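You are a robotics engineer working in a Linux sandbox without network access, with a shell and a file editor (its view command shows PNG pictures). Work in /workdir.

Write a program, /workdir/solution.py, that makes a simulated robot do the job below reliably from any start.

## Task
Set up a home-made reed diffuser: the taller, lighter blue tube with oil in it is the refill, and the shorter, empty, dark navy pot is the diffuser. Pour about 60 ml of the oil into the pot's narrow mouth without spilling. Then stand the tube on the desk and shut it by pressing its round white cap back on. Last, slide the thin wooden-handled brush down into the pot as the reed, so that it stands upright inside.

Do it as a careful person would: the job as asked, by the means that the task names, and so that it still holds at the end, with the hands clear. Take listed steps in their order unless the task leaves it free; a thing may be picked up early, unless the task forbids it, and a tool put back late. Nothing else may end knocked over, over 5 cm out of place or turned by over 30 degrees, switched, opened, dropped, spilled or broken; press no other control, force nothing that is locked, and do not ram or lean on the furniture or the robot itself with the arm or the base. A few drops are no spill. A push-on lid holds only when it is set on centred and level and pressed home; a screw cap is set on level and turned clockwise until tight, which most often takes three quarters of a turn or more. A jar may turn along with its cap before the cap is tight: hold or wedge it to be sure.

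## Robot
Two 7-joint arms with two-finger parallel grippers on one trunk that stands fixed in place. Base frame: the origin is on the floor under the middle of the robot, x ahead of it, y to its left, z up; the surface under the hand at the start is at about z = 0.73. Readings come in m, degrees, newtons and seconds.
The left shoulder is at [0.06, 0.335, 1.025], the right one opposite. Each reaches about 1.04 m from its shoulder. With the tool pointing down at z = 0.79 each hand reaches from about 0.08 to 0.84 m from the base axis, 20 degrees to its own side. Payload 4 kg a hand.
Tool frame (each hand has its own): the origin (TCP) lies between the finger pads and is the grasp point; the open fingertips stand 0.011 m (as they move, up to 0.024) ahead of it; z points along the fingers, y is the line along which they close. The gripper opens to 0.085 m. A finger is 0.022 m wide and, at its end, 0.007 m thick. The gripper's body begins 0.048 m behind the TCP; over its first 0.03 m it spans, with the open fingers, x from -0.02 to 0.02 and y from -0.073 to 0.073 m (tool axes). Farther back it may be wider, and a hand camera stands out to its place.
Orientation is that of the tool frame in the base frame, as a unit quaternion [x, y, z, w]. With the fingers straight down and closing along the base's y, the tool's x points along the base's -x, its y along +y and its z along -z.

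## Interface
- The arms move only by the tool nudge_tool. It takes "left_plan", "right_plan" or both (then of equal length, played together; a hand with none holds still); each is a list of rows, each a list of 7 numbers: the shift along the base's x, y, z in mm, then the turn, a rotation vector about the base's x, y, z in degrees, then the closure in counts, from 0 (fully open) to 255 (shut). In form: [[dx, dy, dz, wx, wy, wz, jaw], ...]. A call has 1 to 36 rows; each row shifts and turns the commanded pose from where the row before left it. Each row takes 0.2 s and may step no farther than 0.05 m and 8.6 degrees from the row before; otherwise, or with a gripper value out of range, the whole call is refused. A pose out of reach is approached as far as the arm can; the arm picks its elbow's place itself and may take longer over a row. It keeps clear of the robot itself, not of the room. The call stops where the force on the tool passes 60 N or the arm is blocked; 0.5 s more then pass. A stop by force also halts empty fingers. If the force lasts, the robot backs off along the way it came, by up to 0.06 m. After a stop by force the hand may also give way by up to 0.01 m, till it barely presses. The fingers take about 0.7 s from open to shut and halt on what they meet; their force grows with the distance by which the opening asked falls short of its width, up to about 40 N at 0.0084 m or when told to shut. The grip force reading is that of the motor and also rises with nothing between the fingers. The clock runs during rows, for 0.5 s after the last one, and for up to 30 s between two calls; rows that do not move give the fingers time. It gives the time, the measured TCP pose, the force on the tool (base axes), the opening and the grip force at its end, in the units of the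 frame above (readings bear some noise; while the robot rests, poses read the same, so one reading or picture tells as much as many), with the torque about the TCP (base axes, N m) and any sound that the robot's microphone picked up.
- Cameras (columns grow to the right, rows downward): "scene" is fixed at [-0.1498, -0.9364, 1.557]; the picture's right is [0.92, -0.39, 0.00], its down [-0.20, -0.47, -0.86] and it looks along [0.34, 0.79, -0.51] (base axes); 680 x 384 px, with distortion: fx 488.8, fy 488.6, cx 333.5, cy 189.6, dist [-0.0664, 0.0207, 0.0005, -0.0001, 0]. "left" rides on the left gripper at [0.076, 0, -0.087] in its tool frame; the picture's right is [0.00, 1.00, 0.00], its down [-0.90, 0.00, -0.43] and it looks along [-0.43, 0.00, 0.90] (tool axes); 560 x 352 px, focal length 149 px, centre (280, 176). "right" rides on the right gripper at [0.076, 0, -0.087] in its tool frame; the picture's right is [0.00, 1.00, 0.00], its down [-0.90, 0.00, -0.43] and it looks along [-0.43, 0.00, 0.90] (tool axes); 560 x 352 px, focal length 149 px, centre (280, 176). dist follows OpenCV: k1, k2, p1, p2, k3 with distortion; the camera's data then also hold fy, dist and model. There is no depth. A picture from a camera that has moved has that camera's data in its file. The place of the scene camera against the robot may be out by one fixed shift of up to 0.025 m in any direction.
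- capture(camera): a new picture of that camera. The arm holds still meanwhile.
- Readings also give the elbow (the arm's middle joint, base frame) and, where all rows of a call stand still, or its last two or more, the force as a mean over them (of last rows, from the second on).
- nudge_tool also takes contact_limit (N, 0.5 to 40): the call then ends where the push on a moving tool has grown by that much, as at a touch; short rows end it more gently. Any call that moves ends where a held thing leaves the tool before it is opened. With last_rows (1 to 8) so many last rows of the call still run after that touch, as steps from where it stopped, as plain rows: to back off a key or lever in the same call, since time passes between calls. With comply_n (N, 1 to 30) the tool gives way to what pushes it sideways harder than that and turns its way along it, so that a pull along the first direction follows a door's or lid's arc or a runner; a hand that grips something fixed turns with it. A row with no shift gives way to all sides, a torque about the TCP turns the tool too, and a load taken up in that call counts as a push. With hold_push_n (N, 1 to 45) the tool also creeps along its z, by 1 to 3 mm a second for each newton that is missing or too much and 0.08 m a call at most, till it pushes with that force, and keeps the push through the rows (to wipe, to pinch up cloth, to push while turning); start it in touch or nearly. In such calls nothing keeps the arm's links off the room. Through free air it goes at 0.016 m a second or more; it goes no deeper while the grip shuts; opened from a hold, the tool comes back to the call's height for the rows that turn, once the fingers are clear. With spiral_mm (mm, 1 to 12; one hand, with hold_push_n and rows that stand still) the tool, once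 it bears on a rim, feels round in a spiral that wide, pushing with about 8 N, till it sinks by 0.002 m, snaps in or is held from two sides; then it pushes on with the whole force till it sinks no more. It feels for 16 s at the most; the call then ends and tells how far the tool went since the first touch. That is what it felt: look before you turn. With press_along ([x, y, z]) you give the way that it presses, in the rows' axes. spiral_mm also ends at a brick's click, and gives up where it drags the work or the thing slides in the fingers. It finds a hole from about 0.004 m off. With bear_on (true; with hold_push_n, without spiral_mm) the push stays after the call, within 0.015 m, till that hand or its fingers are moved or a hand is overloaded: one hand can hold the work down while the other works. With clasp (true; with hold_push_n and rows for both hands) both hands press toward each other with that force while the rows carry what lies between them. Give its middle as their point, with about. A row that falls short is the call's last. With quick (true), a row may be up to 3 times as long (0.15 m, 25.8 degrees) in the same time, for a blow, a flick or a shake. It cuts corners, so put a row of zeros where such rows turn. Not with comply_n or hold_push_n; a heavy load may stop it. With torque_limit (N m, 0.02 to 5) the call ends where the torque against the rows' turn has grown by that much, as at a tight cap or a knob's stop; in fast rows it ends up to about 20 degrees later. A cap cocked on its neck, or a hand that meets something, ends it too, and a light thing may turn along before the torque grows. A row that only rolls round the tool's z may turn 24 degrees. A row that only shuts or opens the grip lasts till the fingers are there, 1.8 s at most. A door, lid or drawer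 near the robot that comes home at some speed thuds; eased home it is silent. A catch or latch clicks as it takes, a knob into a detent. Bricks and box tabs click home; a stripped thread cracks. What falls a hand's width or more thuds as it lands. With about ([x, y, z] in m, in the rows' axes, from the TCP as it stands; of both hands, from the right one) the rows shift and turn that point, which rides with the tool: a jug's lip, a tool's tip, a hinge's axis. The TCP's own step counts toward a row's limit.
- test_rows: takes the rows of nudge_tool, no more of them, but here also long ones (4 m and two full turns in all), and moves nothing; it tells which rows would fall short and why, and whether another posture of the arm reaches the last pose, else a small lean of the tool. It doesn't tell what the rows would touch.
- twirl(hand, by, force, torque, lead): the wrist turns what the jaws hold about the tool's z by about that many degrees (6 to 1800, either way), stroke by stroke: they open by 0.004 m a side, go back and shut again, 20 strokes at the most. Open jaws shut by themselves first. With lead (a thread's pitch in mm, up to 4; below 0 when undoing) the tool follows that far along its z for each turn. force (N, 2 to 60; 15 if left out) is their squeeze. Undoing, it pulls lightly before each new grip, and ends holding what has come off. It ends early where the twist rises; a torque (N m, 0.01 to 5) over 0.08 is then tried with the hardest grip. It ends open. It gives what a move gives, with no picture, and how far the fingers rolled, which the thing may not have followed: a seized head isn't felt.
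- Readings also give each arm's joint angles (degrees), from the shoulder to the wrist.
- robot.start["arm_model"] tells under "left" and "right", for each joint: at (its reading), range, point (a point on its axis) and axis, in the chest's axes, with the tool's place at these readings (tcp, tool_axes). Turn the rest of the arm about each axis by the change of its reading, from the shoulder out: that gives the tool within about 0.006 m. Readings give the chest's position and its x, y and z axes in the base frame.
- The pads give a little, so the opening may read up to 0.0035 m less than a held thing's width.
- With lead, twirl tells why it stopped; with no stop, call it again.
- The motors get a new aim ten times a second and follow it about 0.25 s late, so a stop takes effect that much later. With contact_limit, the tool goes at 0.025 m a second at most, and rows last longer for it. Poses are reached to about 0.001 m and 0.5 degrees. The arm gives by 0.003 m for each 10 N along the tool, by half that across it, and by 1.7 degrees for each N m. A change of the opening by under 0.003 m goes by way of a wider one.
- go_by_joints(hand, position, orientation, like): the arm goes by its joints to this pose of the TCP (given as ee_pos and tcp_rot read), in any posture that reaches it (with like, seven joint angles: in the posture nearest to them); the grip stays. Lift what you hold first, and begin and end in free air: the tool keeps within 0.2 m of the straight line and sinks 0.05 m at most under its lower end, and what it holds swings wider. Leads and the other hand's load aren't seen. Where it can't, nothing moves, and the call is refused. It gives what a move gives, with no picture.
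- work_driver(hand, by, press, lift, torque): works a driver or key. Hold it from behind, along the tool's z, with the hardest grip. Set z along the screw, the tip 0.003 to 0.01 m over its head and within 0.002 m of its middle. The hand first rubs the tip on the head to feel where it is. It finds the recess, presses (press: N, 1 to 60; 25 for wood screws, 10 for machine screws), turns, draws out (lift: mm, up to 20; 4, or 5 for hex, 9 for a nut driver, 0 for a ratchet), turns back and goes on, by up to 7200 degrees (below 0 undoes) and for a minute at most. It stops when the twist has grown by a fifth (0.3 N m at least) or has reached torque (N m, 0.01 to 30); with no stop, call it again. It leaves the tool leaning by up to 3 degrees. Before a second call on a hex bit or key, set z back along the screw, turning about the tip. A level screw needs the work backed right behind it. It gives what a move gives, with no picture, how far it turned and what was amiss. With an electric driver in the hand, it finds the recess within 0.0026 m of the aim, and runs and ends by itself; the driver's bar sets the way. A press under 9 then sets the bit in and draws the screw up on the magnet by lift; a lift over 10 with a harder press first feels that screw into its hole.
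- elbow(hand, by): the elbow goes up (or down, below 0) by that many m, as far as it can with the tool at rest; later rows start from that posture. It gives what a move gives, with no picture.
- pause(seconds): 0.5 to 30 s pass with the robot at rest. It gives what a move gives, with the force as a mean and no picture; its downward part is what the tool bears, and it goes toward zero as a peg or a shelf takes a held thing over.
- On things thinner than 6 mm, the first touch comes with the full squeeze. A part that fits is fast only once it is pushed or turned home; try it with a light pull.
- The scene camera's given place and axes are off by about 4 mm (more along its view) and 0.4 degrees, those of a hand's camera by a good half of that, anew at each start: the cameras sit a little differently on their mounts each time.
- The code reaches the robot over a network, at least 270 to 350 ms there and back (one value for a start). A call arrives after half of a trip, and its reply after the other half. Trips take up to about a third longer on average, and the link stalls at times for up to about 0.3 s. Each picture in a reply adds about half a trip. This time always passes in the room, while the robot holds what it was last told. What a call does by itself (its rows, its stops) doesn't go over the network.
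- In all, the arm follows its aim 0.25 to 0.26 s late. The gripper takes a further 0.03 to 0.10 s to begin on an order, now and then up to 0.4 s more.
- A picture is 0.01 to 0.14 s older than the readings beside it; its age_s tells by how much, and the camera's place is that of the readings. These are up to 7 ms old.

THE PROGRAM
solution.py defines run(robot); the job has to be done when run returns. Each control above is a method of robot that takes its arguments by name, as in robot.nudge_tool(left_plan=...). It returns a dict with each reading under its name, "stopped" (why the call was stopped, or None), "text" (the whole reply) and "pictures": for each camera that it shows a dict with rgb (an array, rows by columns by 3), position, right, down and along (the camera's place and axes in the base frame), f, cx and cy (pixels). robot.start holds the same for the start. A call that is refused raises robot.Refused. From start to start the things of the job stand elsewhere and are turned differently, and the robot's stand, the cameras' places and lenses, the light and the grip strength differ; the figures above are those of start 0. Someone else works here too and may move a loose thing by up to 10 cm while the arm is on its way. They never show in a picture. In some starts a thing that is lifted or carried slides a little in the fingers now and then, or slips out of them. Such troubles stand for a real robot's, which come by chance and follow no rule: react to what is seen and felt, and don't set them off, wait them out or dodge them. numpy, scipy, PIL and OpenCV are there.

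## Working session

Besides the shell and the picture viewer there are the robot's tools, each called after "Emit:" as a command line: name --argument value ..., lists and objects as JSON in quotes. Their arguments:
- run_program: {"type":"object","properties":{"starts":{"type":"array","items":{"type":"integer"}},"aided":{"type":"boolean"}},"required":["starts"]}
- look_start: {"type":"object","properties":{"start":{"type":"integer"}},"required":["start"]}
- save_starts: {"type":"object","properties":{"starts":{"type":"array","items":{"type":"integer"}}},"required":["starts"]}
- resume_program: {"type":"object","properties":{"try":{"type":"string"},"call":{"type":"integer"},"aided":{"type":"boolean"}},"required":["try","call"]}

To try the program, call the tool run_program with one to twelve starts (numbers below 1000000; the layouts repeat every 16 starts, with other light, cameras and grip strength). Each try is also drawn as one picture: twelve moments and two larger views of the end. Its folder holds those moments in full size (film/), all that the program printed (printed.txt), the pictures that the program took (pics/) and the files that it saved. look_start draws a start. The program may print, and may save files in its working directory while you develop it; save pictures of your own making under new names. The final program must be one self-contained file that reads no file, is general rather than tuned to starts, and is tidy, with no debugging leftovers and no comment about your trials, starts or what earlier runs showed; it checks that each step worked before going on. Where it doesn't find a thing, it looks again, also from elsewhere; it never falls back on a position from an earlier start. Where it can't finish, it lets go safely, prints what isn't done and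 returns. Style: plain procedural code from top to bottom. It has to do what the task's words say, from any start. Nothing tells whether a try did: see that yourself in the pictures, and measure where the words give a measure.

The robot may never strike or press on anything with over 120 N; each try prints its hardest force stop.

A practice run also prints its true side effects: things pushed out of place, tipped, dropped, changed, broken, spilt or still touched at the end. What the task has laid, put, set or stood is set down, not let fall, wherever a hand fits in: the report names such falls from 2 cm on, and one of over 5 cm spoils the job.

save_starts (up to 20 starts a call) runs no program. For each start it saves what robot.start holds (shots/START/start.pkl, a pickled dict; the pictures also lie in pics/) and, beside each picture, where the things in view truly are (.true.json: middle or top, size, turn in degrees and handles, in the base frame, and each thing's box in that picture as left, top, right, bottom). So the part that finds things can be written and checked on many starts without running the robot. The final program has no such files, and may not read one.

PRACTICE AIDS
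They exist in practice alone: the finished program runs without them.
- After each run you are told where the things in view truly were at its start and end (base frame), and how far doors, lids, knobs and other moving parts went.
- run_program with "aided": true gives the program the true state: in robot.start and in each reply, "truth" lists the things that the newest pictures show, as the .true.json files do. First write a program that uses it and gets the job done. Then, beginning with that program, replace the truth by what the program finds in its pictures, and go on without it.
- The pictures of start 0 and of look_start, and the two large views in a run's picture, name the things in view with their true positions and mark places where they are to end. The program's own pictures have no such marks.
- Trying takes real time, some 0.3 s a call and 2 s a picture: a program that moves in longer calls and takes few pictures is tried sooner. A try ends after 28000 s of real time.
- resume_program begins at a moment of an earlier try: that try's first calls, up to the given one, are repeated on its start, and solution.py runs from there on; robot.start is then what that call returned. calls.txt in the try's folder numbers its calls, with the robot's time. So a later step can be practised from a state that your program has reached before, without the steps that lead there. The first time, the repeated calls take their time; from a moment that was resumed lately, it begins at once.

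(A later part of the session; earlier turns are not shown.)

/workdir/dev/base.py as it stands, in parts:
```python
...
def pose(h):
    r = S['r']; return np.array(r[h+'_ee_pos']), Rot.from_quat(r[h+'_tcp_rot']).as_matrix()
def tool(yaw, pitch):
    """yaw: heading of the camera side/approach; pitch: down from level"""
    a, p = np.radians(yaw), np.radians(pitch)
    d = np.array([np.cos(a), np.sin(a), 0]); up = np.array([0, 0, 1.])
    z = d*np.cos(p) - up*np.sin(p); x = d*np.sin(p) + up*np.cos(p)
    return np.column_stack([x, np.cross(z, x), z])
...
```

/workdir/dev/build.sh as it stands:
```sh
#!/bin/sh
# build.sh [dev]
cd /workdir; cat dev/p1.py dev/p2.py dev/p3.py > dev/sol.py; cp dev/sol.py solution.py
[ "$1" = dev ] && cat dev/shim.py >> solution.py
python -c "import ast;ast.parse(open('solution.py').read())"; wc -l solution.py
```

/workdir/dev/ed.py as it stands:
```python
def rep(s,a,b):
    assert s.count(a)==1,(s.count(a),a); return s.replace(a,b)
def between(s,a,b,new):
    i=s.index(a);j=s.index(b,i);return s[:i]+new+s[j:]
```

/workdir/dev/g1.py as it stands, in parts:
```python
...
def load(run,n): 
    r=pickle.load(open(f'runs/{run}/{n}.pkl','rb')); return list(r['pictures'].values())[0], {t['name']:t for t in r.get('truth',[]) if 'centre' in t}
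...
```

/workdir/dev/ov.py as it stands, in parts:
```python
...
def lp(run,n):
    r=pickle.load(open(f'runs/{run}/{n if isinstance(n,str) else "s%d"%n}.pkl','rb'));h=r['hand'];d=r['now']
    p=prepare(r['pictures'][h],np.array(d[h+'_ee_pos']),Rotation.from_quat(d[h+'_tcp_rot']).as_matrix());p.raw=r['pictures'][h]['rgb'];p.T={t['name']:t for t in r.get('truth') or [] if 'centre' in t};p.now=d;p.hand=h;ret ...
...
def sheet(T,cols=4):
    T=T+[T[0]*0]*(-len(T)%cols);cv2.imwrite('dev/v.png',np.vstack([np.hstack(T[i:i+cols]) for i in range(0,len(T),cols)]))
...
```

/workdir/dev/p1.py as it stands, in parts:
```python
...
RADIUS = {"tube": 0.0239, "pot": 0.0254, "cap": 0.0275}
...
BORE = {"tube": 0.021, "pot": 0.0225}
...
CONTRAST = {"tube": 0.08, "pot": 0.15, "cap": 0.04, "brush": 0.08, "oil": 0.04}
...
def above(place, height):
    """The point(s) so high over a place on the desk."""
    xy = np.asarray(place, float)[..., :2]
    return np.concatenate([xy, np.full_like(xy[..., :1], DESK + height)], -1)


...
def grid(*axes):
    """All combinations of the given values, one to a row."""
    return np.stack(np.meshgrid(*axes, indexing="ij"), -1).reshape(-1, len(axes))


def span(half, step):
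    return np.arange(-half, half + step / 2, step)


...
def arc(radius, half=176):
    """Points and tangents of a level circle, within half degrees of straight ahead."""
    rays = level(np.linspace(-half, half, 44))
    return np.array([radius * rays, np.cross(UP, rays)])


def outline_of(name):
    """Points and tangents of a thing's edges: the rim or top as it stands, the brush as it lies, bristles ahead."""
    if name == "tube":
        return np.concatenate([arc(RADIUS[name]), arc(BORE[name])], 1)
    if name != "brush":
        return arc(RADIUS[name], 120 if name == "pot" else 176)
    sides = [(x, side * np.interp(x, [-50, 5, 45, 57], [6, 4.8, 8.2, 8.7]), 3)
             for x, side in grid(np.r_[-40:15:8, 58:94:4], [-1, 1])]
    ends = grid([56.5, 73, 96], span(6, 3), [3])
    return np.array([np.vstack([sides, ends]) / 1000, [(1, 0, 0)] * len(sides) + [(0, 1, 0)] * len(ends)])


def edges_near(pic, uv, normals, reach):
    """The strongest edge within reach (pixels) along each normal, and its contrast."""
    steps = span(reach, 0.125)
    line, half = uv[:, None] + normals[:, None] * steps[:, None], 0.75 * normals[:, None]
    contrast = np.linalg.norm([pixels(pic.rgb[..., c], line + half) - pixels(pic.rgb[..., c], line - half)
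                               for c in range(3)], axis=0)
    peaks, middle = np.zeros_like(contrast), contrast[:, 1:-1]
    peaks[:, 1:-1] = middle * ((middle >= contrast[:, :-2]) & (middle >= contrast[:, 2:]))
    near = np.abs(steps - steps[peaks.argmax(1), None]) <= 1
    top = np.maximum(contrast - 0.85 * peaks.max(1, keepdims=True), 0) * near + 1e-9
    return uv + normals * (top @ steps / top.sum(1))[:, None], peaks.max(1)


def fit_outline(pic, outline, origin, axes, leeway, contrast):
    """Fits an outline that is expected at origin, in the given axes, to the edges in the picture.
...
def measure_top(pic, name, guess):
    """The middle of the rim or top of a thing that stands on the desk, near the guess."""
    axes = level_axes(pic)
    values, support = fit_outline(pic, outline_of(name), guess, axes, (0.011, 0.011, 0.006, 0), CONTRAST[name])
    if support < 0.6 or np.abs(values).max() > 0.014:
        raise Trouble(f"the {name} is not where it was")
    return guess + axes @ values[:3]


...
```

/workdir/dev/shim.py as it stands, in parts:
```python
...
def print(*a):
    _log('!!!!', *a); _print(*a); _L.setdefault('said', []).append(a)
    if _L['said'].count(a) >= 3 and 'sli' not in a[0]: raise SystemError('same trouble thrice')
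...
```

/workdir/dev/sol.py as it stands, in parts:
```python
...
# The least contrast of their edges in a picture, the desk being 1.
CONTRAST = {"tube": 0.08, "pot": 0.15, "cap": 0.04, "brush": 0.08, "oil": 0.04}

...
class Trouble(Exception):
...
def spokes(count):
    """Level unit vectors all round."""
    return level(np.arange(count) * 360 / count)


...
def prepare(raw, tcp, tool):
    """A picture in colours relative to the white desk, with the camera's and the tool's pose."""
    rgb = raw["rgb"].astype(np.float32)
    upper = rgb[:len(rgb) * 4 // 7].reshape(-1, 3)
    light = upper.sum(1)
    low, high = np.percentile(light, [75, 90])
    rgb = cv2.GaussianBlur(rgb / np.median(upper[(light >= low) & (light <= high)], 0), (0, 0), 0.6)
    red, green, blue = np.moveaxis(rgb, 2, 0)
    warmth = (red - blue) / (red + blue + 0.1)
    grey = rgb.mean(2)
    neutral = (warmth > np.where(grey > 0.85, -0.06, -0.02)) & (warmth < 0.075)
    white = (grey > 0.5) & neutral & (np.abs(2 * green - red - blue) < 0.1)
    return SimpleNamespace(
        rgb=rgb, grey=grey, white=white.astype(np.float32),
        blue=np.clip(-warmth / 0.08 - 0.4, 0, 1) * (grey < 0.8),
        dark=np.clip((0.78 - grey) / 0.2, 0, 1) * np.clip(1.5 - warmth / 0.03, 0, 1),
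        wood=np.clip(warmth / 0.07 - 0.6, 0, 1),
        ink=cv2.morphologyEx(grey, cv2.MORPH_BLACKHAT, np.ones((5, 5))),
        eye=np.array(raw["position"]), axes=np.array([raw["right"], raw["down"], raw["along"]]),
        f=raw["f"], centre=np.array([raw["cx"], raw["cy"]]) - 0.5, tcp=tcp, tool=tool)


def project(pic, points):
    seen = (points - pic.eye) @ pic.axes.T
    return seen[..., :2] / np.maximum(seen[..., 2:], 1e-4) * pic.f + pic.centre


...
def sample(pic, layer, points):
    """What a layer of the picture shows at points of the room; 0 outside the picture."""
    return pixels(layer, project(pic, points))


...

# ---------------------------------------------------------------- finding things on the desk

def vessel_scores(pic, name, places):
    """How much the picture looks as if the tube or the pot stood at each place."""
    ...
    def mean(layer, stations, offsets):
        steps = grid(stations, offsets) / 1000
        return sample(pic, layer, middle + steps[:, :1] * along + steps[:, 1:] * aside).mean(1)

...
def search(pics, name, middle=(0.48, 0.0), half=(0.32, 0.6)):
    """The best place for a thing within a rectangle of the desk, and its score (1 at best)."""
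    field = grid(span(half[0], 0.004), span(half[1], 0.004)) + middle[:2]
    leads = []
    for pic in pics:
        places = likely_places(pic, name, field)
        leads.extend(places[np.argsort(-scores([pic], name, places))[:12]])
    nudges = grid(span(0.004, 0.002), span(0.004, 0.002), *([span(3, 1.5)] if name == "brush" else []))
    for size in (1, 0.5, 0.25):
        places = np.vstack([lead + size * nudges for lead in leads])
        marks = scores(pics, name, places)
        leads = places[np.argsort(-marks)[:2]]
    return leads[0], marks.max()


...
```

View /workdir/dev/v.png

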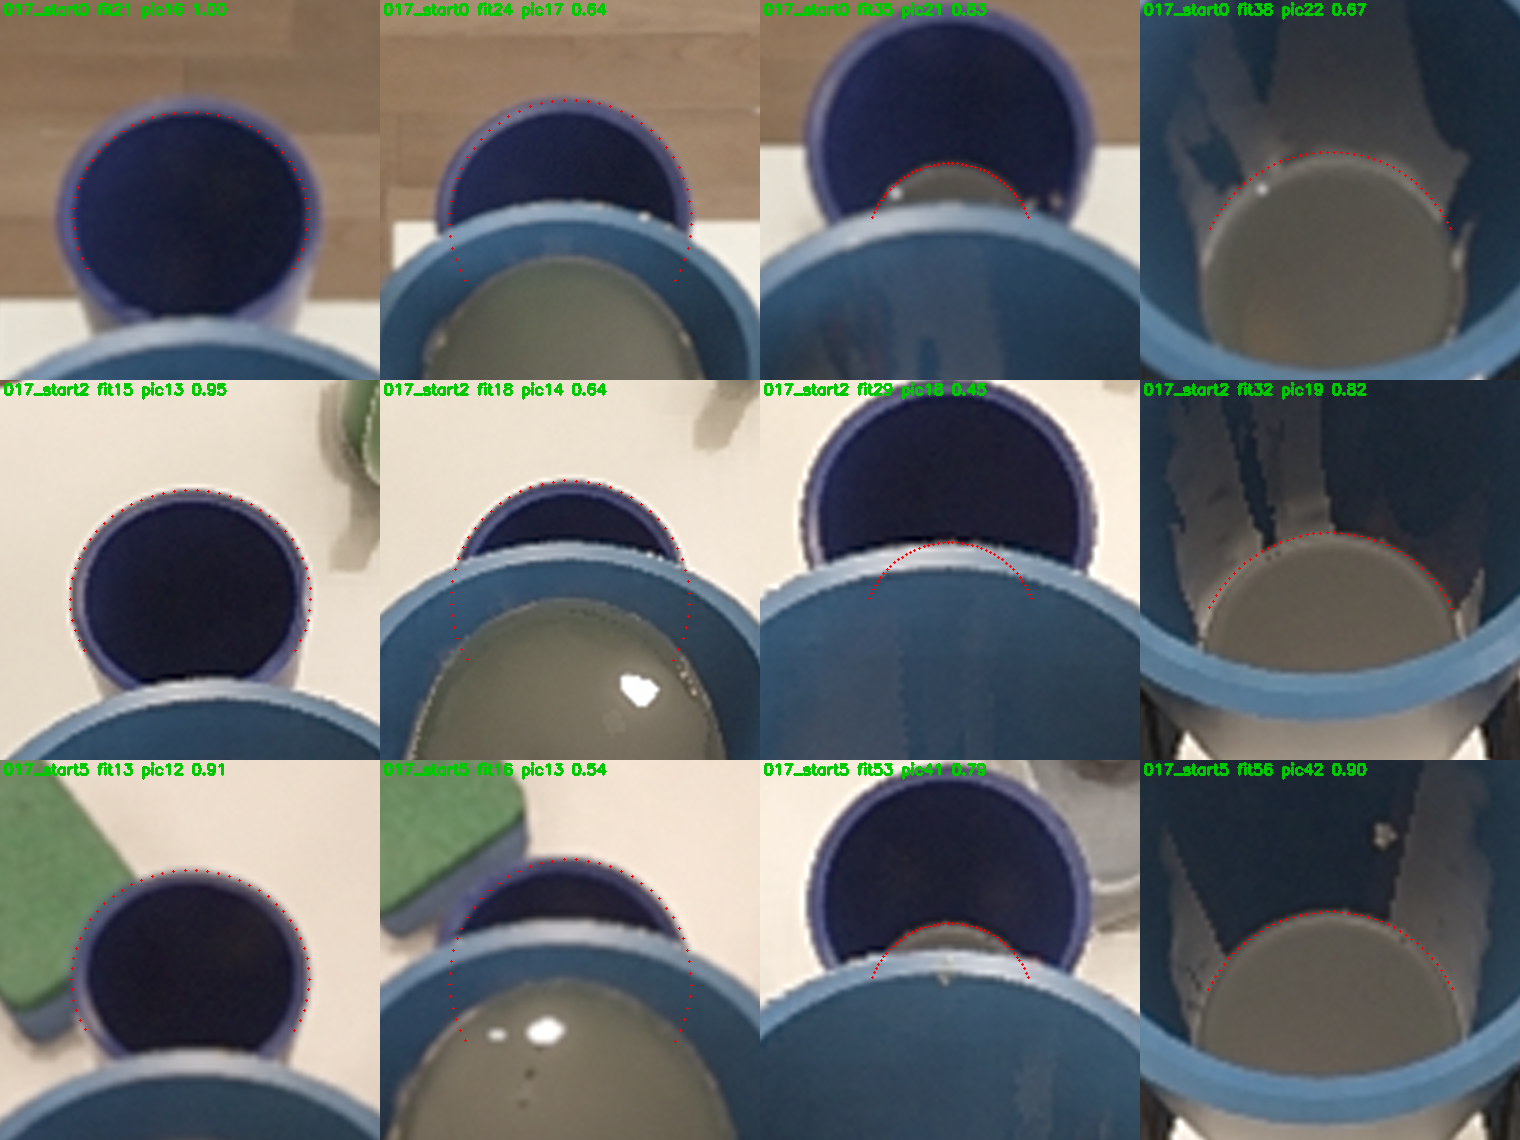

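```bash
cd /workdir && cat dev/ed.py && cp -r dev dev_bak017 2>/dev/null; cat > /tmp/e.py <<'E'
import sys; sys.path.insert(0,'dev')
from ed import *
s=open('dev/p1.py').read()
s=between(s,'def outline_of','def edges_near','''def outline_of(name):
    """Points and tangents of a thing's edges: its rim or top; on the brush, the ends of ferrule and bristles."""
    if name == "cap":
        return arc(RADIUS[name])
    if name == "brush":
        points = grid([0.0565, 0.073, 0.096], span(0.002, 0.001), [0.003])
        return np.array([points, [(0, 1, 0)] * len(points)])
    half = 120 if name == "pot" else 176
    return np.concatenate([arc(RADIUS[name], half), arc(BORE[name], half)], 1)


''')
s=rep(s,'np.abs(values).max() > 0.014:','np.any(np.abs(values[:3]) > [0.014, 0.014, 0.009]):')
open('dev/p1.py','w').write(s)
E
python /tmp/e.py; dev/build.sh dev; cat > /tmp/t.py <<'E'
import sys; sys.path.insert(0,'dev')
from ov import *
for run in ['017_start2','017_start0','017_start5','017_start19']:
    F=pickle.load(open(f'runs/{run}/fits.pkl','rb')); print(run)
    off=None
    for i,(n,o,origin,axes,lee,(v,s)) in enumerate(F):
        if o.shape[1]==44 and abs(np.linalg.norm(o[0,0])-.0254)<1e-4:
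            p=lp(run,n); T=np.array(p.T['brush pot']['centre']); g=above(T+[.004,-.004,0],.11)
            v2,s2=fit_outline(p,outline_of('pot'),g,axes,lee,CONTRAST['pot'])
            print('  pot',n,(origin+axes@v[:3]-above(T,.11))*1000,'%.2f'%s,'->',(g+axes@v2[:3]-above(T,.11))*1000,'%.2f'%s2)
        if o.shape[1]==47:
            p=lp(run,n); t=p.T.get('dusting brush')
            if p.tcp[2]<.76:
                off=(origin-p.tcp)@p.tool; ax=p.tool.T@axes
            v2,s2=fit_outline(p,outline_of('brush'),p.tcp+p.tool@off,p.tool@ax,(.012,0,0,0),CONTRAST['brush'])
            v3,s3=fit_outline(p,outline_of('brush'),p.tcp+p.tool@off,p.tool@ax,(.012,0,0.004,0),CONTRAST['brush'])
            print('  brush',n,'z%.0f w%.1f'%(p.tcp[2]*1000,p.now[p.hand+'_grip_width']*1000),v2[:3]*1000,'%.2f'%s2,v3[:3]*1000,'%.2f'%s3)
E
python /tmp/t.py
```

```text
def rep(s,a,b):
    assert s.count(a)==1,(s.count(a),a); return s.replace(a,b)
def between(s,a,b,new):
    i=s.index(a);j=s.index(b,i);return s[:i]+new+s[j:]
1039 solution.py
017_start2
  pot 13 [-0.4 -0.1  4.7] 0.95 -> [-0.4 -0.1  4.8] 0.93
  pot 14 [0.  1.2 4.3] 0.64 -> [0.2 1.5 3.6] 0.60
  pot 15 [0.6 2.9 3.3] 0.96 -> [0.6 2.9 3.4] 0.91
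  pot 16 [0.8 3.2 2.7] 1.00 -> [0.8 3.2 2.8] 0.91
  pot 17 [0.7 3.2 2.4] 1.00 -> [0.7 3.2 2.4] 0.86
  pot 18 [-0.1  0.7  4.4] 0.93 -> [-0.1  0.7  4.4] 0.93
  brush 39 z754 w16.6 [-1.3  0.  -0. ] 0.79 [-1.4 -0.  -0.1] 0.78
  brush 40 z786 w16.6 [-1.3 -0.  -0. ] 0.86 [-1.7 -0.  -1. ] 0.88
  brush 41 z925 w16.6 [-2.6 -0.   0. ] 0.69 [0.4 0.  5.3] 0.85
  pot 41 [ 1.5  0.  -0.2] 1.00 -> [1.5 0.  0.4] 0.73
  brush 42 z1049 w16.6 [-2.5  0.  -0. ] 0.73 [-3.6 -0.  -2. ] 0.90
  brush 43 z896 w16.6 [-2.2 -0.  -0. ] 0.78 [-3.1  0.  -1.6] 0.90
017_start0
  pot 16 [  0.2   8.6 -13.1] 1.00 -> [ 0.3 -2.4  2.5] 0.87
  pot 17 [ 0.5  6.5 -1.9] 0.64 -> [-1.   3.2  5.6] 0.78
  pot 18 [-0.8  3.5  3.4] 0.89 -> [-0.8  3.5  3.6] 0.75
  pot 19 [-0.2  1.2  2.4] 0.93 -> [-0.2  1.2  2.5] 0.65
  pot 20 [-0.3  1.1  2.4] 1.00 -> [-0.3  1.1  2.5] 0.76
  pot 21 [-0.2 -0.7  2.3] 0.96 -> [-0.1 -0.8  2.2] 0.91
  brush 45 z756 w16.8 [-0.1 -0.   0. ] 0.72 [ 2.5 -0.   4.1] 0.84
  brush 46 z786 w16.8 [0.5 0.  0. ] 0.55 [ 2.9 -0.   4.3] 0.78
  brush 47 z924 w16.8 [-0.7  0.   0. ] 0.65 [ 1.2 -0.   3. ] 0.86
  pot 47 [0.6 2.8 1.9] 1.00 -> [0.6 2.9 1.5] 0.81
  brush 48 z1051 w16.8 [-1.5 -0.   0. ] 0.72 [-0.1 -0.   2.8] 0.87
  brush 49 z895 w16.5 [-1.4  0.   0. ] 0.60 [0.  0.  3.5] 0.89
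017_start5
  pot 12 [ 0.1  1.8 -0.3] 0.91 -> [ 0.3  1.9 -0.5] 0.75
  pot 13 [  5.    3.8 -12.1] 0.54 -> [ 0.6  2.1 -0.5] 0.54
  pot 36 [-1.4  0.5  0.9] 0.94 -> [-1.3  0.5  0.8] 0.95
  pot 37 [-1.1  0.4  1.2] 0.68 -> [-1.4  0.6  1.9] 0.65
  pot 38 [-0.8  0.3  0.7] 0.96 -> [-0.7  0.2  0.7] 0.89
  pot 39 [-0.7  0.1  0.7] 1.00 -> [-0.7  0.1  0.7] 0.89
  pot 40 [-0.5  0.2  0.5] 1.00 -> [-0.5  0.2  0.6] 0.79
  pot 41 [-0.7  0.4  0.5] 0.99 -> [-0.7  0.4  0.4] 1.00
  brush 61 z756 w16.6 [-1.8 -0.  -0. ] 0.65 [1.4 0.  6.1] 0.74
  brush 62 z756 w16.6 [-1.8 -0.   0. ] 0.75 [-0.3  0.   3. ] 0.75
  brush 69 z755 w16.9 [-2.9 -0.  -0. ] 0.72 [-0.7 -0.   2.9] 0.80
  brush 70 z787 w16.9 [-2.8 -0.   0. ] 0.70 [-1.   0.   2.7] 0.88
  brush 71 z925 w16.9 [-3.5 -0.   0. ] 0.76 [-2.4 -0.   1.9] 0.88
  pot 71 [-2.3 -1.   0.3] 1.00 -> [-2.2 -1.1  0.7] 0.83
  brush 72 z1051 w16.9 [-3.3 -0.   0. ] 0.85 [-2.3  0.   1.9] 0.93
  brush 73 z898 w16.9 [-2.6 -0.   0. ] 0.75 [ 0.9 -0.   5.7] 0.91
017_start19
  pot 14 [ 1.1 -1.  -4. ] 0.99 -> [ 1.1 -1.3 -3.6] 0.63
  pot 15 [ 1.2 -1.5 -3.1] 0.81 -> [ 1.3 -1.6 -2.8] 0.70
  pot 16 [ 1.2 -2.4 -2.3] 1.00 -> [ 1.2 -2.4 -2.2] 0.76
  pot 17 [ 1.2 -2.7 -2. ] 1.00 -> [ 1.2 -2.7 -1.9] 0.80
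  pot 18 [ 1.3 -2.7 -1.9] 1.00 -> [ 1.3 -2.7 -1.9] 0.81
  pot 19 [ 1.  -1.8 -3.4] 1.00 -> [ 1.1 -1.7 -3.3] 0.91
  pot 21 [ 1.1 -1.7 -3.6] 0.98 -> [ 1.1 -1.9 -3.5] 0.63
  pot 22 [ 1.2 -1.7 -3.1] 0.78 -> [ 1.1 -1.8 -3. ] 0.66
  pot 23 [ 1.2 -2.5 -2.2] 1.00 -> [ 1.2 -2.4 -2.2] 0.79
  pot 24 [ 1.3 -2.5 -2.1] 1.00 -> [ 1.3 -2.5 -2.1] 0.78
  pot 25 [ 1.1 -2.7 -2. ] 1.00 -> [ 1.1 -2.7 -2. ] 0.77
  pot 26 [ 1.2 -1.4 -3.4] 1.00 -> [ 1.3 -1.4 -3.3] 0.90
  brush 48 z756 w16.8 [ 1.6 -0.   0. ] 0.61 [7.9 0.  8. ] 0.79
  brush 49 z788 w16.8 [2.2 0.  0. ] 0.53 [5.9 0.  5.4] 0.92
  brush 50 z924 w16.8 [1.8 0.  0. ] 0.68 [ 3.4 -0.   2.9] 0.94
  pot 50 [ 2.2 -0.1  3.1] 1.00 -> [ 2.2 -0.2  3.6] 0.68
  brush 51 z1050 w16.0 [ 3.1 -0.  -0. ] 0.61 [1.1 0.  3.1] 0.74
  brush 52 z892 w16.0 [ 3.5 -0.  -0. ] 0.48 [5.  0.  7.6] 0.89
  brush 53 z879 w16.0 [-1.5  0.   0. ] 0.67 [-0.   0.   2.3] 0.83
  brush 60 z756 w8.5 [-4.1 -0.   0. ] 0.63 [ 8.4  0.  -8.9] 0.70
  brush 61 z787 w8.5 [-4.2 -0.   0. ] 0.67 [ 6.7  0.  12.5] 0.89
  brush 62 z787 w8.5 [-4.1  0.   0. ] 0.66 [ 6.3 -0.  12. ] 0.88
  brush 69 z757 w8.3 [-0.9  0.  -0. ] 0.66 [ 6.6  0.  11.7] 0.94
  brush 70 z786 w8.3 [-7.5 -0.   0. ] 0.67 [-4.8 -0.   3.5] 0.82
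  brush 71 z786 w8.3 [-7.3  0.   0. ] 0.67 [-4.9 -0.   3.1] 0.82
  brush 78 z757 w8.4 [-3.2  0.   0. ] 0.64 [ 0.6 -0.   4.1] 0.73
  brush 79 z757 w8.4 [-3.3  0.   0. ] 0.64 [ 1.4 -0.   4.9] 0.78
  brush 90 z757 w8.3 [ 1.4  0.  -0. ] 0.48 [ 6.3 -0.   9.4] 0.68
  brush 91 z757 w8.3 [-2.9  0.   0. ] 0.47 [ 8.6  0.  11.1] 0.75
  brush 102 z757 w8.5 [-6. -0. -0.] 0.43 [ 8.4  0.  10.7] 0.86
  brush 103 z757 w8.5 [2.1 0.  0. ] 0.46 [ 4.2 -0.   7.4] 0.69
  brush 114 z757 w8.3 [13.2  0.  -0. ] 0.57 [12.3  0.  -1. ] 0.61
  brush 115 z757 w8.3 [13.3  0.  -0. ] 0.58 [12.3  0.  -1.1] 0.64
```

```bash
cd /workdir && cat > /tmp/t.py <<'E'
import sys; sys.path.insert(0,'dev')
from ov import *
TT=[]
for run in ['017_start2','017_start0','017_start5','017_start19']:
    F=pickle.load(open(f'runs/{run}/fits.pkl','rb')); print(run)
    off=None;S=[];N=[]
    for i,(n,o,origin,axes,lee,(v,s)) in enumerate(F):
        if o.shape[1]==44 and abs(np.linalg.norm(o[0,0])-.0254)<1e-4:
            p=lp(run,n); T=np.array(p.T['brush pot']['centre']); g=above(T+[.004,-.004,0],.11)
            v2,s2=fit_outline(p,outline_of('pot'),g,axes,lee,.06);S.append(s2)
            for d in (.03*spokes(4)).tolist()+(.06*spokes(4)).tolist():
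                v2,s2=fit_outline(p,outline_of('pot'),g+d,axes,lee,.06);N.append(s2*np.all(np.abs(v2[:3])<[.014,.014,.009]))
        if o.shape[1]==47:
            p=lp(run,n); t=p.T.get('dusting brush')
            if p.tcp[2]<.76:
                (l,b),(r,t)=np.round(project(p,origin+np.array([[.052,.004,0],[.094,-.004,0]])@axes.T)).astype(int)
                tp=p.rgb[t:b,l:r+1]
            m=cv2.matchTemplate(p.rgb[t-15:b+15,l-6:r+7],tp,cv2.TM_CCOEFF_NORMED)
            print('  brush',n,'z%.0f w%.1f'%(p.tcp[2]*1000,p.now[p.hand+'_grip_width']*1000),tp.shape,'%.2f'%m.max(),np.array(np.unravel_index(m.argmax(),m.shape))-[15,6])
            TT.append(cv2.resize(p.raw[125:215,262:298,::-1],None,fx=2.5,fy=2.5,interpolation=cv2.INTER_CUBIC))
    print(np.array(S)*100,np.sort(N)[-5:]*100)
sheet(TT,17)
E
python /tmp/t.py
```

```text
017_start2
  brush 39 z754 w16.6 (51, 12, 3) 1.00 [0 0]Traceback (most recent call last):
  File "/tmp/t.py", line 18, in <module>
    m=cv2.matchTemplate(p.rgb[t-15:b+15,l-6:r+7],tp,cv2.TM_CCOEFF_NORMED)
                              ~^~~
TypeError: unsupported operand type(s) for -: 'dict' and 'int'
```

View /workdir/dev/v.png

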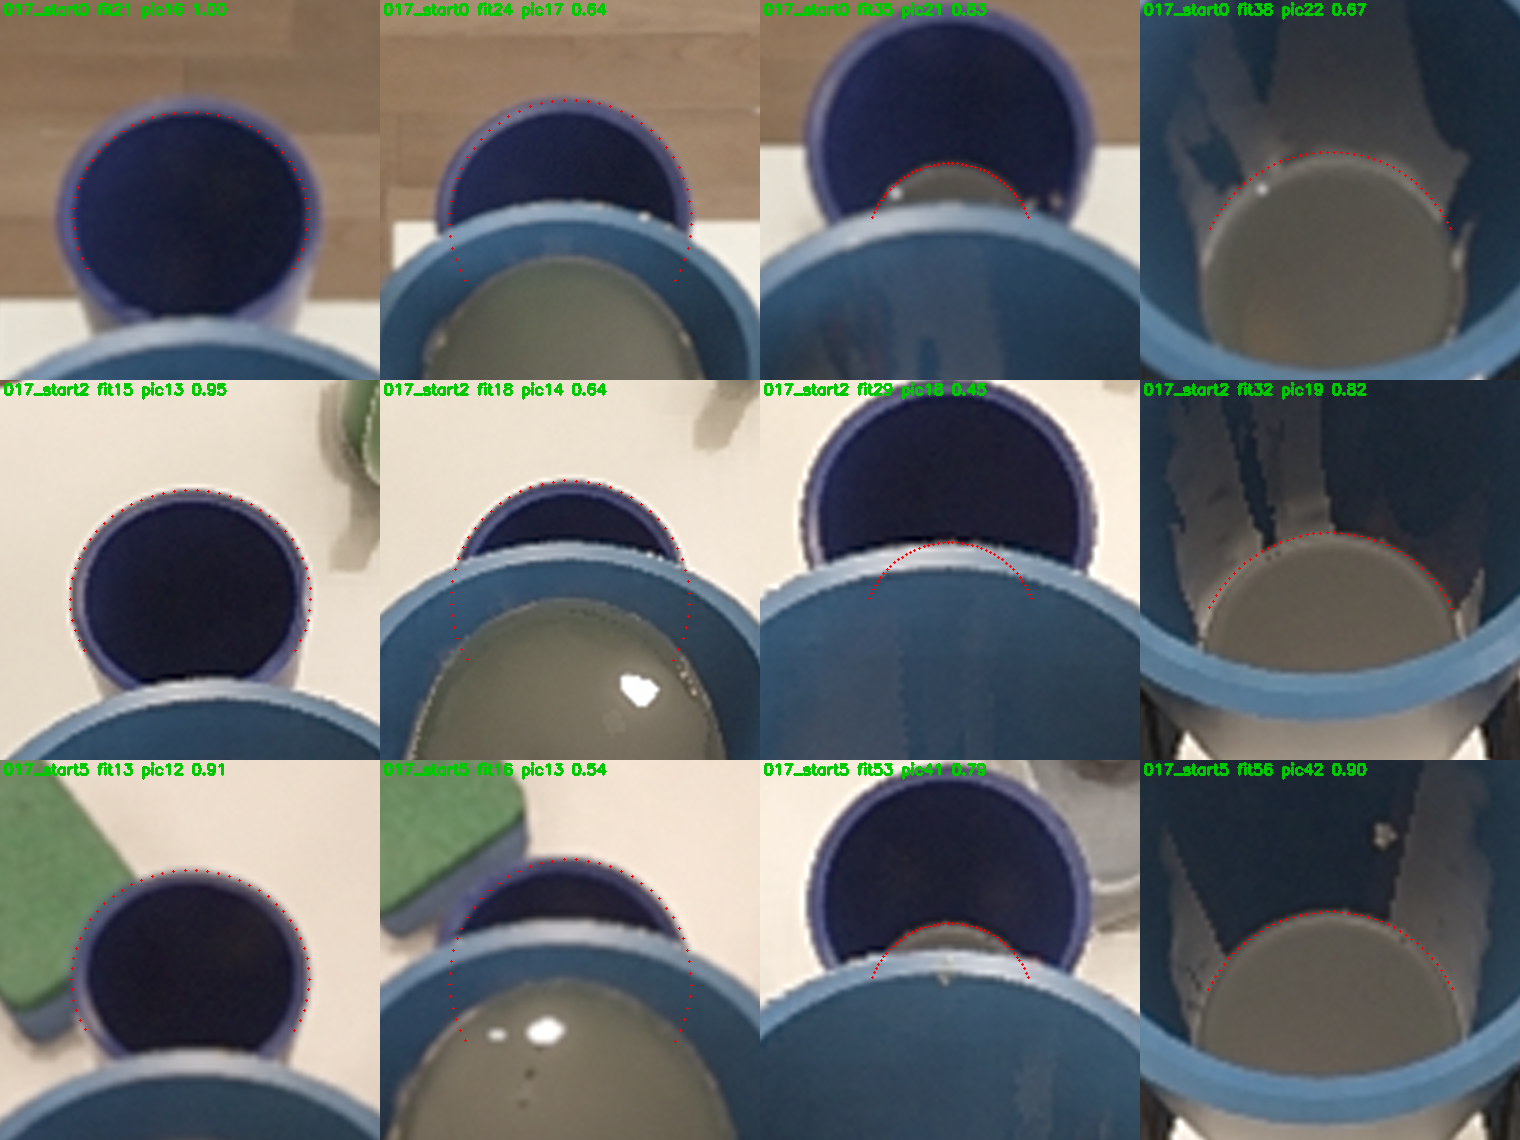

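```bash
cd /workdir && sed -i "s/; t=p.T.get('dusting brush')//" /tmp/t.py && python /tmp/t.py
```

```text
017_start2
  brush 39 z754 w16.6 (51, 12, 3) 1.00 [0 0]
  brush 40 z786 w16.6 (51, 12, 3) 0.93 [0 0]
  brush 41 z925 w16.6 (51, 12, 3) 0.30 [-9  5]
  brush 42 z1049 w16.6 (51, 12, 3) 0.47 [-15  -4]
  brush 43 z896 w16.6 (51, 12, 3) 0.42 [-15  -4]
[92.7 64.9 93.9 99.2 98.1 96.  73.7] [37.7 38.  39.4 43.8 44.6]
017_start0
  brush 45 z756 w16.8 (50, 11, 3) 1.00 [0 0]
  brush 46 z786 w16.8 (50, 11, 3) 0.93 [ 0 -1]
  brush 47 z924 w16.8 (50, 11, 3) 0.33 [-7 -1]
  brush 48 z1051 w16.8 (50, 11, 3) 0.82 [-1 -2]
  brush 49 z895 w16.5 (50, 11, 3) 0.77 [ 0 -2]
[86.5 80.1 84.2 76.9 89.9 91.7 81.1] [38.9 42.1 44.6 49.2 56.7]
017_start5
  brush 61 z756 w16.6 (51, 11, 3) 1.00 [0 0]
  brush 62 z756 w16.6 (50, 11, 3) 1.00 [0 0]
  brush 69 z755 w16.9 (50, 12, 3) 1.00 [0 0]
  brush 70 z787 w16.9 (50, 12, 3) 0.95 [0 0]
  brush 71 z925 w16.9 (50, 12, 3) 0.68 [1 0]
  brush 72 z1051 w16.9 (50, 12, 3) 0.81 [0 0]
  brush 73 z898 w16.9 (50, 12, 3) 0.77 [0 1]
[76.  60.5 95.3 70.4 94.4 97.  90.9 99.7 83.1] [40.  43.1 44.1 49.5 61.9]
017_start19
  brush 48 z756 w16.8 (48, 12, 3) 1.00 [0 0]
  brush 49 z788 w16.8 (48, 12, 3) 0.97 [0 0]
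  brush 50 z924 w16.8 (48, 12, 3) 0.87 [0 0]
  brush 51 z1050 w16.0 (48, 12, 3) 0.85 [ 3 -3]
  brush 52 z892 w16.0 (48, 12, 3) 0.82 [ 2 -3]
  brush 53 z879 w16.0 (48, 12, 3) 0.86 [2 5]
  brush 60 z756 w8.5 (48, 11, 3) 1.00 [0 0]
  brush 61 z787 w8.5 (48, 11, 3) 0.93 [0 0]
  brush 62 z787 w8.5 (48, 11, 3) 0.93 [0 0]
  brush 69 z757 w8.3 (47, 12, 3) 1.00 [0 0]
  brush 70 z786 w8.3 (47, 12, 3) 0.88 [ 6 -1]
  brush 71 z786 w8.3 (47, 12, 3) 0.87 [ 6 -1]
  brush 78 z757 w8.4 (45, 12, 3) 1.00 [0 0]
  brush 79 z757 w8.4 (45, 12, 3) 1.00 [0 0]
  brush 90 z757 w8.3 (42, 13, 3) 1.00 [0 0]
  brush 91 z757 w8.3 (42, 13, 3) 1.00 [0 0]
  brush 102 z757 w8.5 (42, 12, 3) 1.00 [0 0]
  brush 103 z757 w8.5 (42, 12, 3) 1.00 [0 0]
  brush 114 z757 w8.3 (42, 12, 3) 1.00 [0 0]
  brush 115 z757 w8.3 (42, 12, 3) 1.00 [0 0]
[62.9 73.6 90.4 95.2 94.  91.  63.3 68.7 92.9 90.  89.1 90.2 68.6] [41.  41.  41.4 41.4 42.6]
```

View /workdir/dev/v.png

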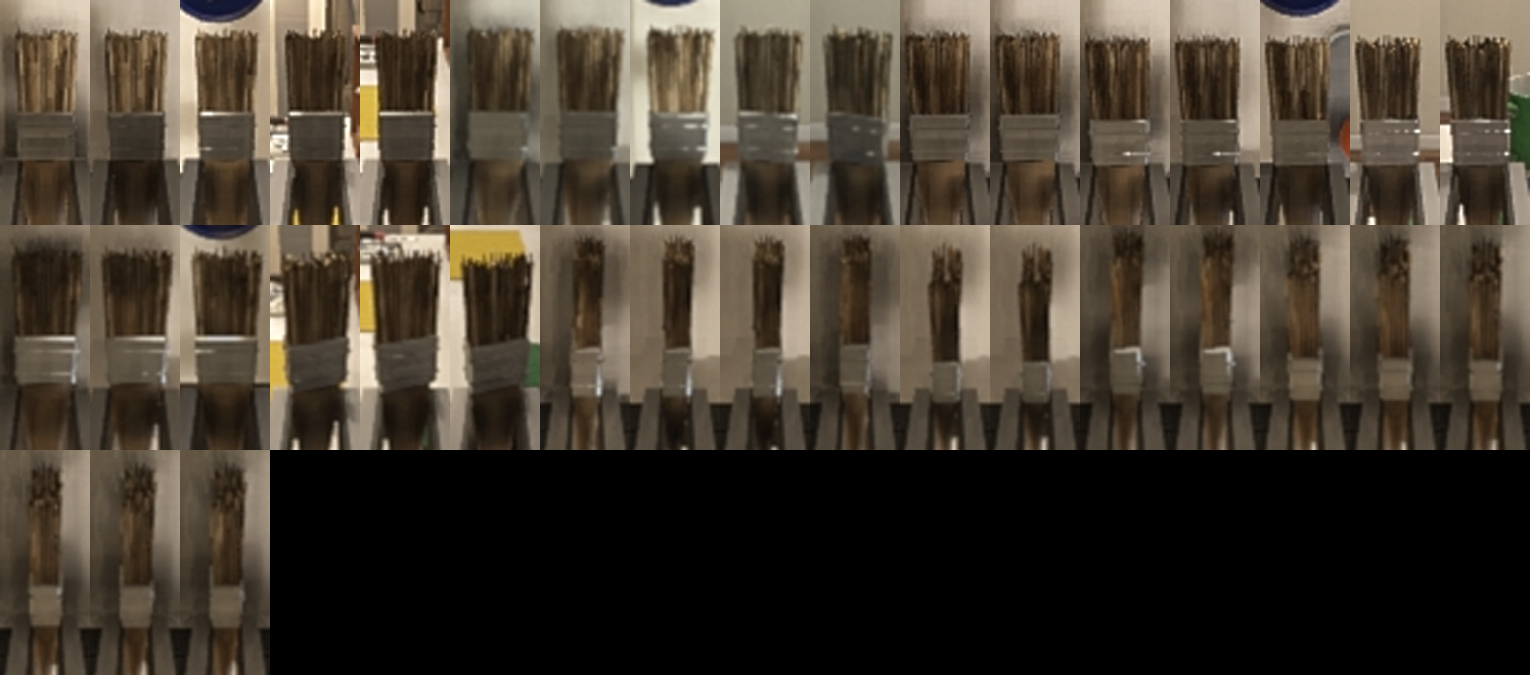

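```bash
cd /workdir && cat > /tmp/e.py <<'E'
import sys; sys.path.insert(0,'dev')
from ed import *
s=open('dev/p1.py').read()
s=between(s,'def outline_of','def edges_near','''def outline_of(name):
    """Points and tangents of the edges of the cap's top or of a vessel's rim."""
    if name == "cap":
        return arc(RADIUS[name])
    half = 120 if name == "pot" else 176
    return np.concatenate([arc(RADIUS[name], half), arc(BORE[name], half)], 1)


''')
s=rep(s,'''CONTRAST = {"tube": 0.08, "pot": 0.15, "cap": 0.04, "brush": 0.08, "oil": 0.04}''','''CONTRAST = {"tube": 0.08, "pot": 0.06, "cap": 0.04, "oil": 0.04}''')
s=rep(s,'rgb=rgb, grey=grey, white=','rgb=rgb, grey=grey, warmth=warmth, white=')
s=rep(s,'''

# ---------------------------------------------------------------- finding things on the desk''','''

def fit_ferrule(pic, middle, axes):
    """Like fit_outline, for a brush that may have slid lengthwise: finds the grey between wood and bristles."""
    shifts = grid(span(0.02, 0.0005), span(0.003, 0.0015), [0.003])

    def warmth(first, last):
        points = shifts[:, None] + grid(np.arange(first, last), [0], [0]) / 1000
        return sample(pic, pic.warmth, middle + points @ axes.T).mean(1)

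    marks = np.minimum(warmth(48, 56), warmth(74, 90)) - warmth(57, 73)
    return np.r_[shifts[marks.argmax(), 0], 0, 0, 0], min(marks.max() / 0.03, 1)


# ---------------------------------------------------------------- finding things on the desk''')
open('dev/p1.py','w').write(s)
E
python /tmp/e.py; dev/build.sh dev; cat > /tmp/t.py <<'E'
import sys; sys.path.insert(0,'dev')
src=open('dev/sol.py').read().replace('min(marks.max() / 0.03, 1)','marks.max()')
from ov import *
exec(src)
for run in ['017_start2','017_start0','017_start5','017_start19']:
    F=pickle.load(open(f'runs/{run}/fits.pkl','rb')); print(run);O=[]
    for i,(n,o,origin,axes,lee,(v,s)) in enumerate(F):
        if o.shape[1]==47:
            p=lp(run,n)
            if p.tcp[2]<.76:
                off=(origin-p.tcp)@p.tool; ax=p.tool.T@axes
            v2,s2=fit_ferrule(p,p.tcp+p.tool@off,p.tool@ax)
            tr=(np.array(p.T['dusting brush']['centre'])-p.tcp-p.tool@off)@(p.tool@ax)[:,0]*1000
            O.append('%d: %.1f (%.1f) %.3f'%(n,v2[0]*1000,tr,s2))
    print(' | '.join(O))
E
python /tmp/t.py
```

```text
1048 solution.py
017_start2
39: -1.0 (-4.5) 0.124 | 40: -1.0 (-4.7) 0.126 | 41: -2.0 (-5.0) 0.168 | 42: -2.5 (-5.0) 0.150 | 43: -2.0 (-4.4) 0.160
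017_start0
45: -0.5 (-2.5) 0.122 | 46: 0.0 (-2.6) 0.120 | 47: -0.5 (-3.0) 0.149 | 48: -2.0 (-2.8) 0.133 | 49: -3.5 (-3.0) 0.146
017_start5
61: -2.0 (-2.0) 0.132 | 62: -2.0 (-2.0) 0.129 | 69: -3.0 (-2.5) 0.140 | 70: -2.5 (-2.8) 0.129 | 71: -3.5 (-3.4) 0.146 | 72: -3.5 (-2.9) 0.149 | 73: -3.0 (-2.7) 0.140
017_start19
48: 2.0 (-0.5) 0.169 | 49: 1.0 (-0.5) 0.168 | 50: 1.5 (-0.8) 0.172 | 51: -1.5 (-0.6) 0.172 | 52: -1.0 (-1.0) 0.179 | 53: -1.5 (-0.4) 0.174 | 60: -4.5 (2.5) 0.151 | 61: -5.0 (1.9) 0.149 | 62: -5.0 (1.9) 0.156 | 69: -3.0 (2.5) 0.172 | 70: -7.5 (3.3) 0.138 | 71: -8.0 (3.3) 0.135 | 78: -2.5 (5.0) 0.143 | 79: -2.0 (5.0) 0.132 | 90: -4.0 (5.0) 0.141 | 91: -4.0 (5.0) 0.145 | 102: -3.5 (5.0) 0.138 | 103: -3.5 (5.0) 0.137 | 114: -4.0 (5.0) 0.154 | 115: -4.0 (5.0) 0.153
```

```bash
cd /workdir && cat > /tmp/t.py <<'E'
import sys; sys.path.insert(0,'dev')
from ov import *
for n in [48,49,50,51,52,53,60,61,69,70,71,78]:
    p=lp('017_start19',n);print(n,p.tcp*1000,np.degrees(np.arcsin(p.tool[2,0])).round(1),p.T['dusting brush'])
E
python /tmp/t.py | cut -c1-250; python dev/ov.py 017_start19 p52 p53 p61 p70
```

```text
48 [ 400.4 -178.1  755.8] -9.9 {'name': 'dusting brush', 'centre': [0.4, -0.222, 0.734], 'size': [0.018, 0.008, 0.196], 'yaw': 180.0, 'tilt': 89, 'foot_top_z': [0.729, 0.739]}
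49 [ 401.8 -178.2  787.5] -9.7 {'name': 'dusting brush', 'centre': [0.402, -0.222, 0.766], 'size': [0.018, 0.008, 0.196], 'yaw': 180.0, 'tilt': 89, 'foot_top_z': [0.76, 0.771]}
50 [319.9 192.4 924. ] -0.3 {'name': 'dusting brush', 'centre': [0.28, 0.192, 0.895], 'size': [0.018, 0.008, 0.196], 'yaw': 90.0, 'tilt': 80, 'foot_top_z': [0.874, 0.917]}
51 [ 380.8  195.3 1050.4] 84.3 {'name': 'dusting brush', 'centre': [0.404, 0.196, 1.008], 'size': [0.018, 0.008, 0.196], 'yaw': 107.0, 'tilt': 5, 'foot_top_z': [0.91, 1.106]}
52 [380.9 194.7 892.2] 86.1 {'name': 'dusting brush', 'centre': [0.404, 0.195, 0.85], 'size': [0.018, 0.008, 0.196], 'yaw': 108.0, 'tilt': 5, 'foot_top_z': [0.752, 0.949]}
53 [351.6 195.2 879. ] 79.6 {'name': 'dusting brush', 'centre': [0.372, 0.196, 0.835], 'size': [0.018, 0.008, 0.196], 'yaw': 109.0, 'tilt': 1, 'foot_top_z': [0.736, 0.933]}
60 [ 399.5 -190.8  756.4] -9.9 {'name': 'dusting brush', 'centre': [0.4, -0.232, 0.738], 'size': [0.018, 0.008, 0.196], 'yaw': -66.0, 'tilt': 89, 'foot_top_z': [0.727, 0.749]}
61 [ 400.6 -192.2  786.6] -9.9 {'name': 'dusting brush', 'centre': [0.401, -0.234, 0.768], 'size': [0.018, 0.008, 0.196], 'yaw': -68.0, 'tilt': 89, 'foot_top_z': [0.757, 0.779]}
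69 [ 400.2 -192.7  757.4] -9.7 {'name': 'dusting brush', 'centre': [0.401, -0.234, 0.738], 'size': [0.018, 0.008, 0.196], 'yaw': -107.0, 'tilt': 89, 'foot_top_z': [0.727, 0.749]}
70 [ 400.5 -193.5  786.3] -9.7 {'name': 'dusting brush', 'centre': [0.401, -0.234, 0.758], 'size': [0.018, 0.008, 0.196], 'yaw': -90.0, 'tilt': 78, 'foot_top_z': [0.729, 0.786]}
71 [ 400.5 -193.5  786.3] -9.7 {'name': 'dusting brush', 'centre': [0.401, -0.234, 0.757], 'size': [0.018, 0.008, 0.196], 'yaw': -90.0, 'tilt': 78, 'foot_top_z': [0.729, 0.786]}
78 [ 399.9 -198.5  757.2] -15.0 {'name': 'dusting brush', 'centre': [0.401, -0.239, 0.738], 'size': [0.018, 0.008, 0.196], 'yaw': -88.0, 'tilt': 89, 'foot_top_z': [0.727, 0.749]}
```

View /workdir/dev/v.png

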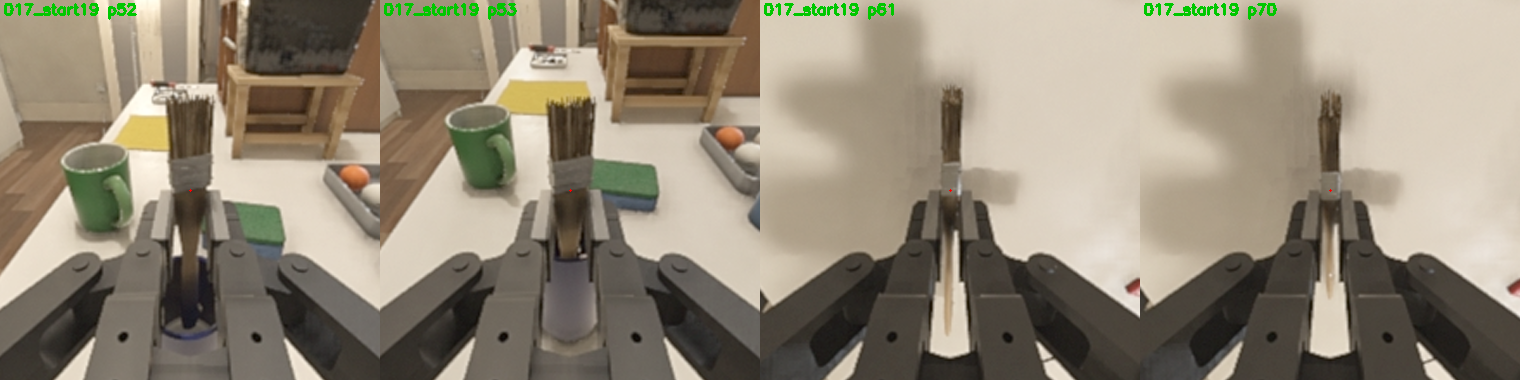

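```bash
cd /workdir && cat dev/plan.py
```

```text
import sys,pickle,time; sys.path.insert(0,'dev')
from sol import *
np.set_printoptions(precision=0,suppress=True,linewidth=200)
def mkjob(s):
    d=pickle.load(open(f'shots/{s}/start.pkl','rb'))
    job=SimpleNamespace(now=d,arms=d['arm_model'],places={})
    job.views=[prepare(d['pictures'][h],np.array(d[h+'_ee_pos']),Rotation.from_quat(d[h+'_tcp_rot']).as_matrix()) for h in SIDE]
    for n in ('tube','pot','cap','brush'): job.places[n]=search(job.views,n)[0]
    job.clutter=clutter_distances(job);return job
def show(n,job,W):
    t=time.time();c,h,q,w=ranked(job,list(W))[0];print('   ',n,'%.2f (%.2f)'%(c,w.cost),h,q,{k:float(v) for k,v in vars(w).items() if k not in('path','cost')},'%.1fs'%(time.time()-t))
if __name__=='__main__':
  for s in map(int,sys.argv[1:]):
    job=mkjob(s);spot=place_for_tube(job);print(s,'tube',job.places['tube']*1000,'pot',job.places['pot']*1000,'shift',(spot[:2]-job.places['tube'])*1000)
    show('pour',job,ways_to_pour(job,spot));job.places['tube']=spot[:2]
    show('cap ',job,ways_to_cap(job));del job.places['cap']
    show('reed',job,ways_to_reed(job))
```

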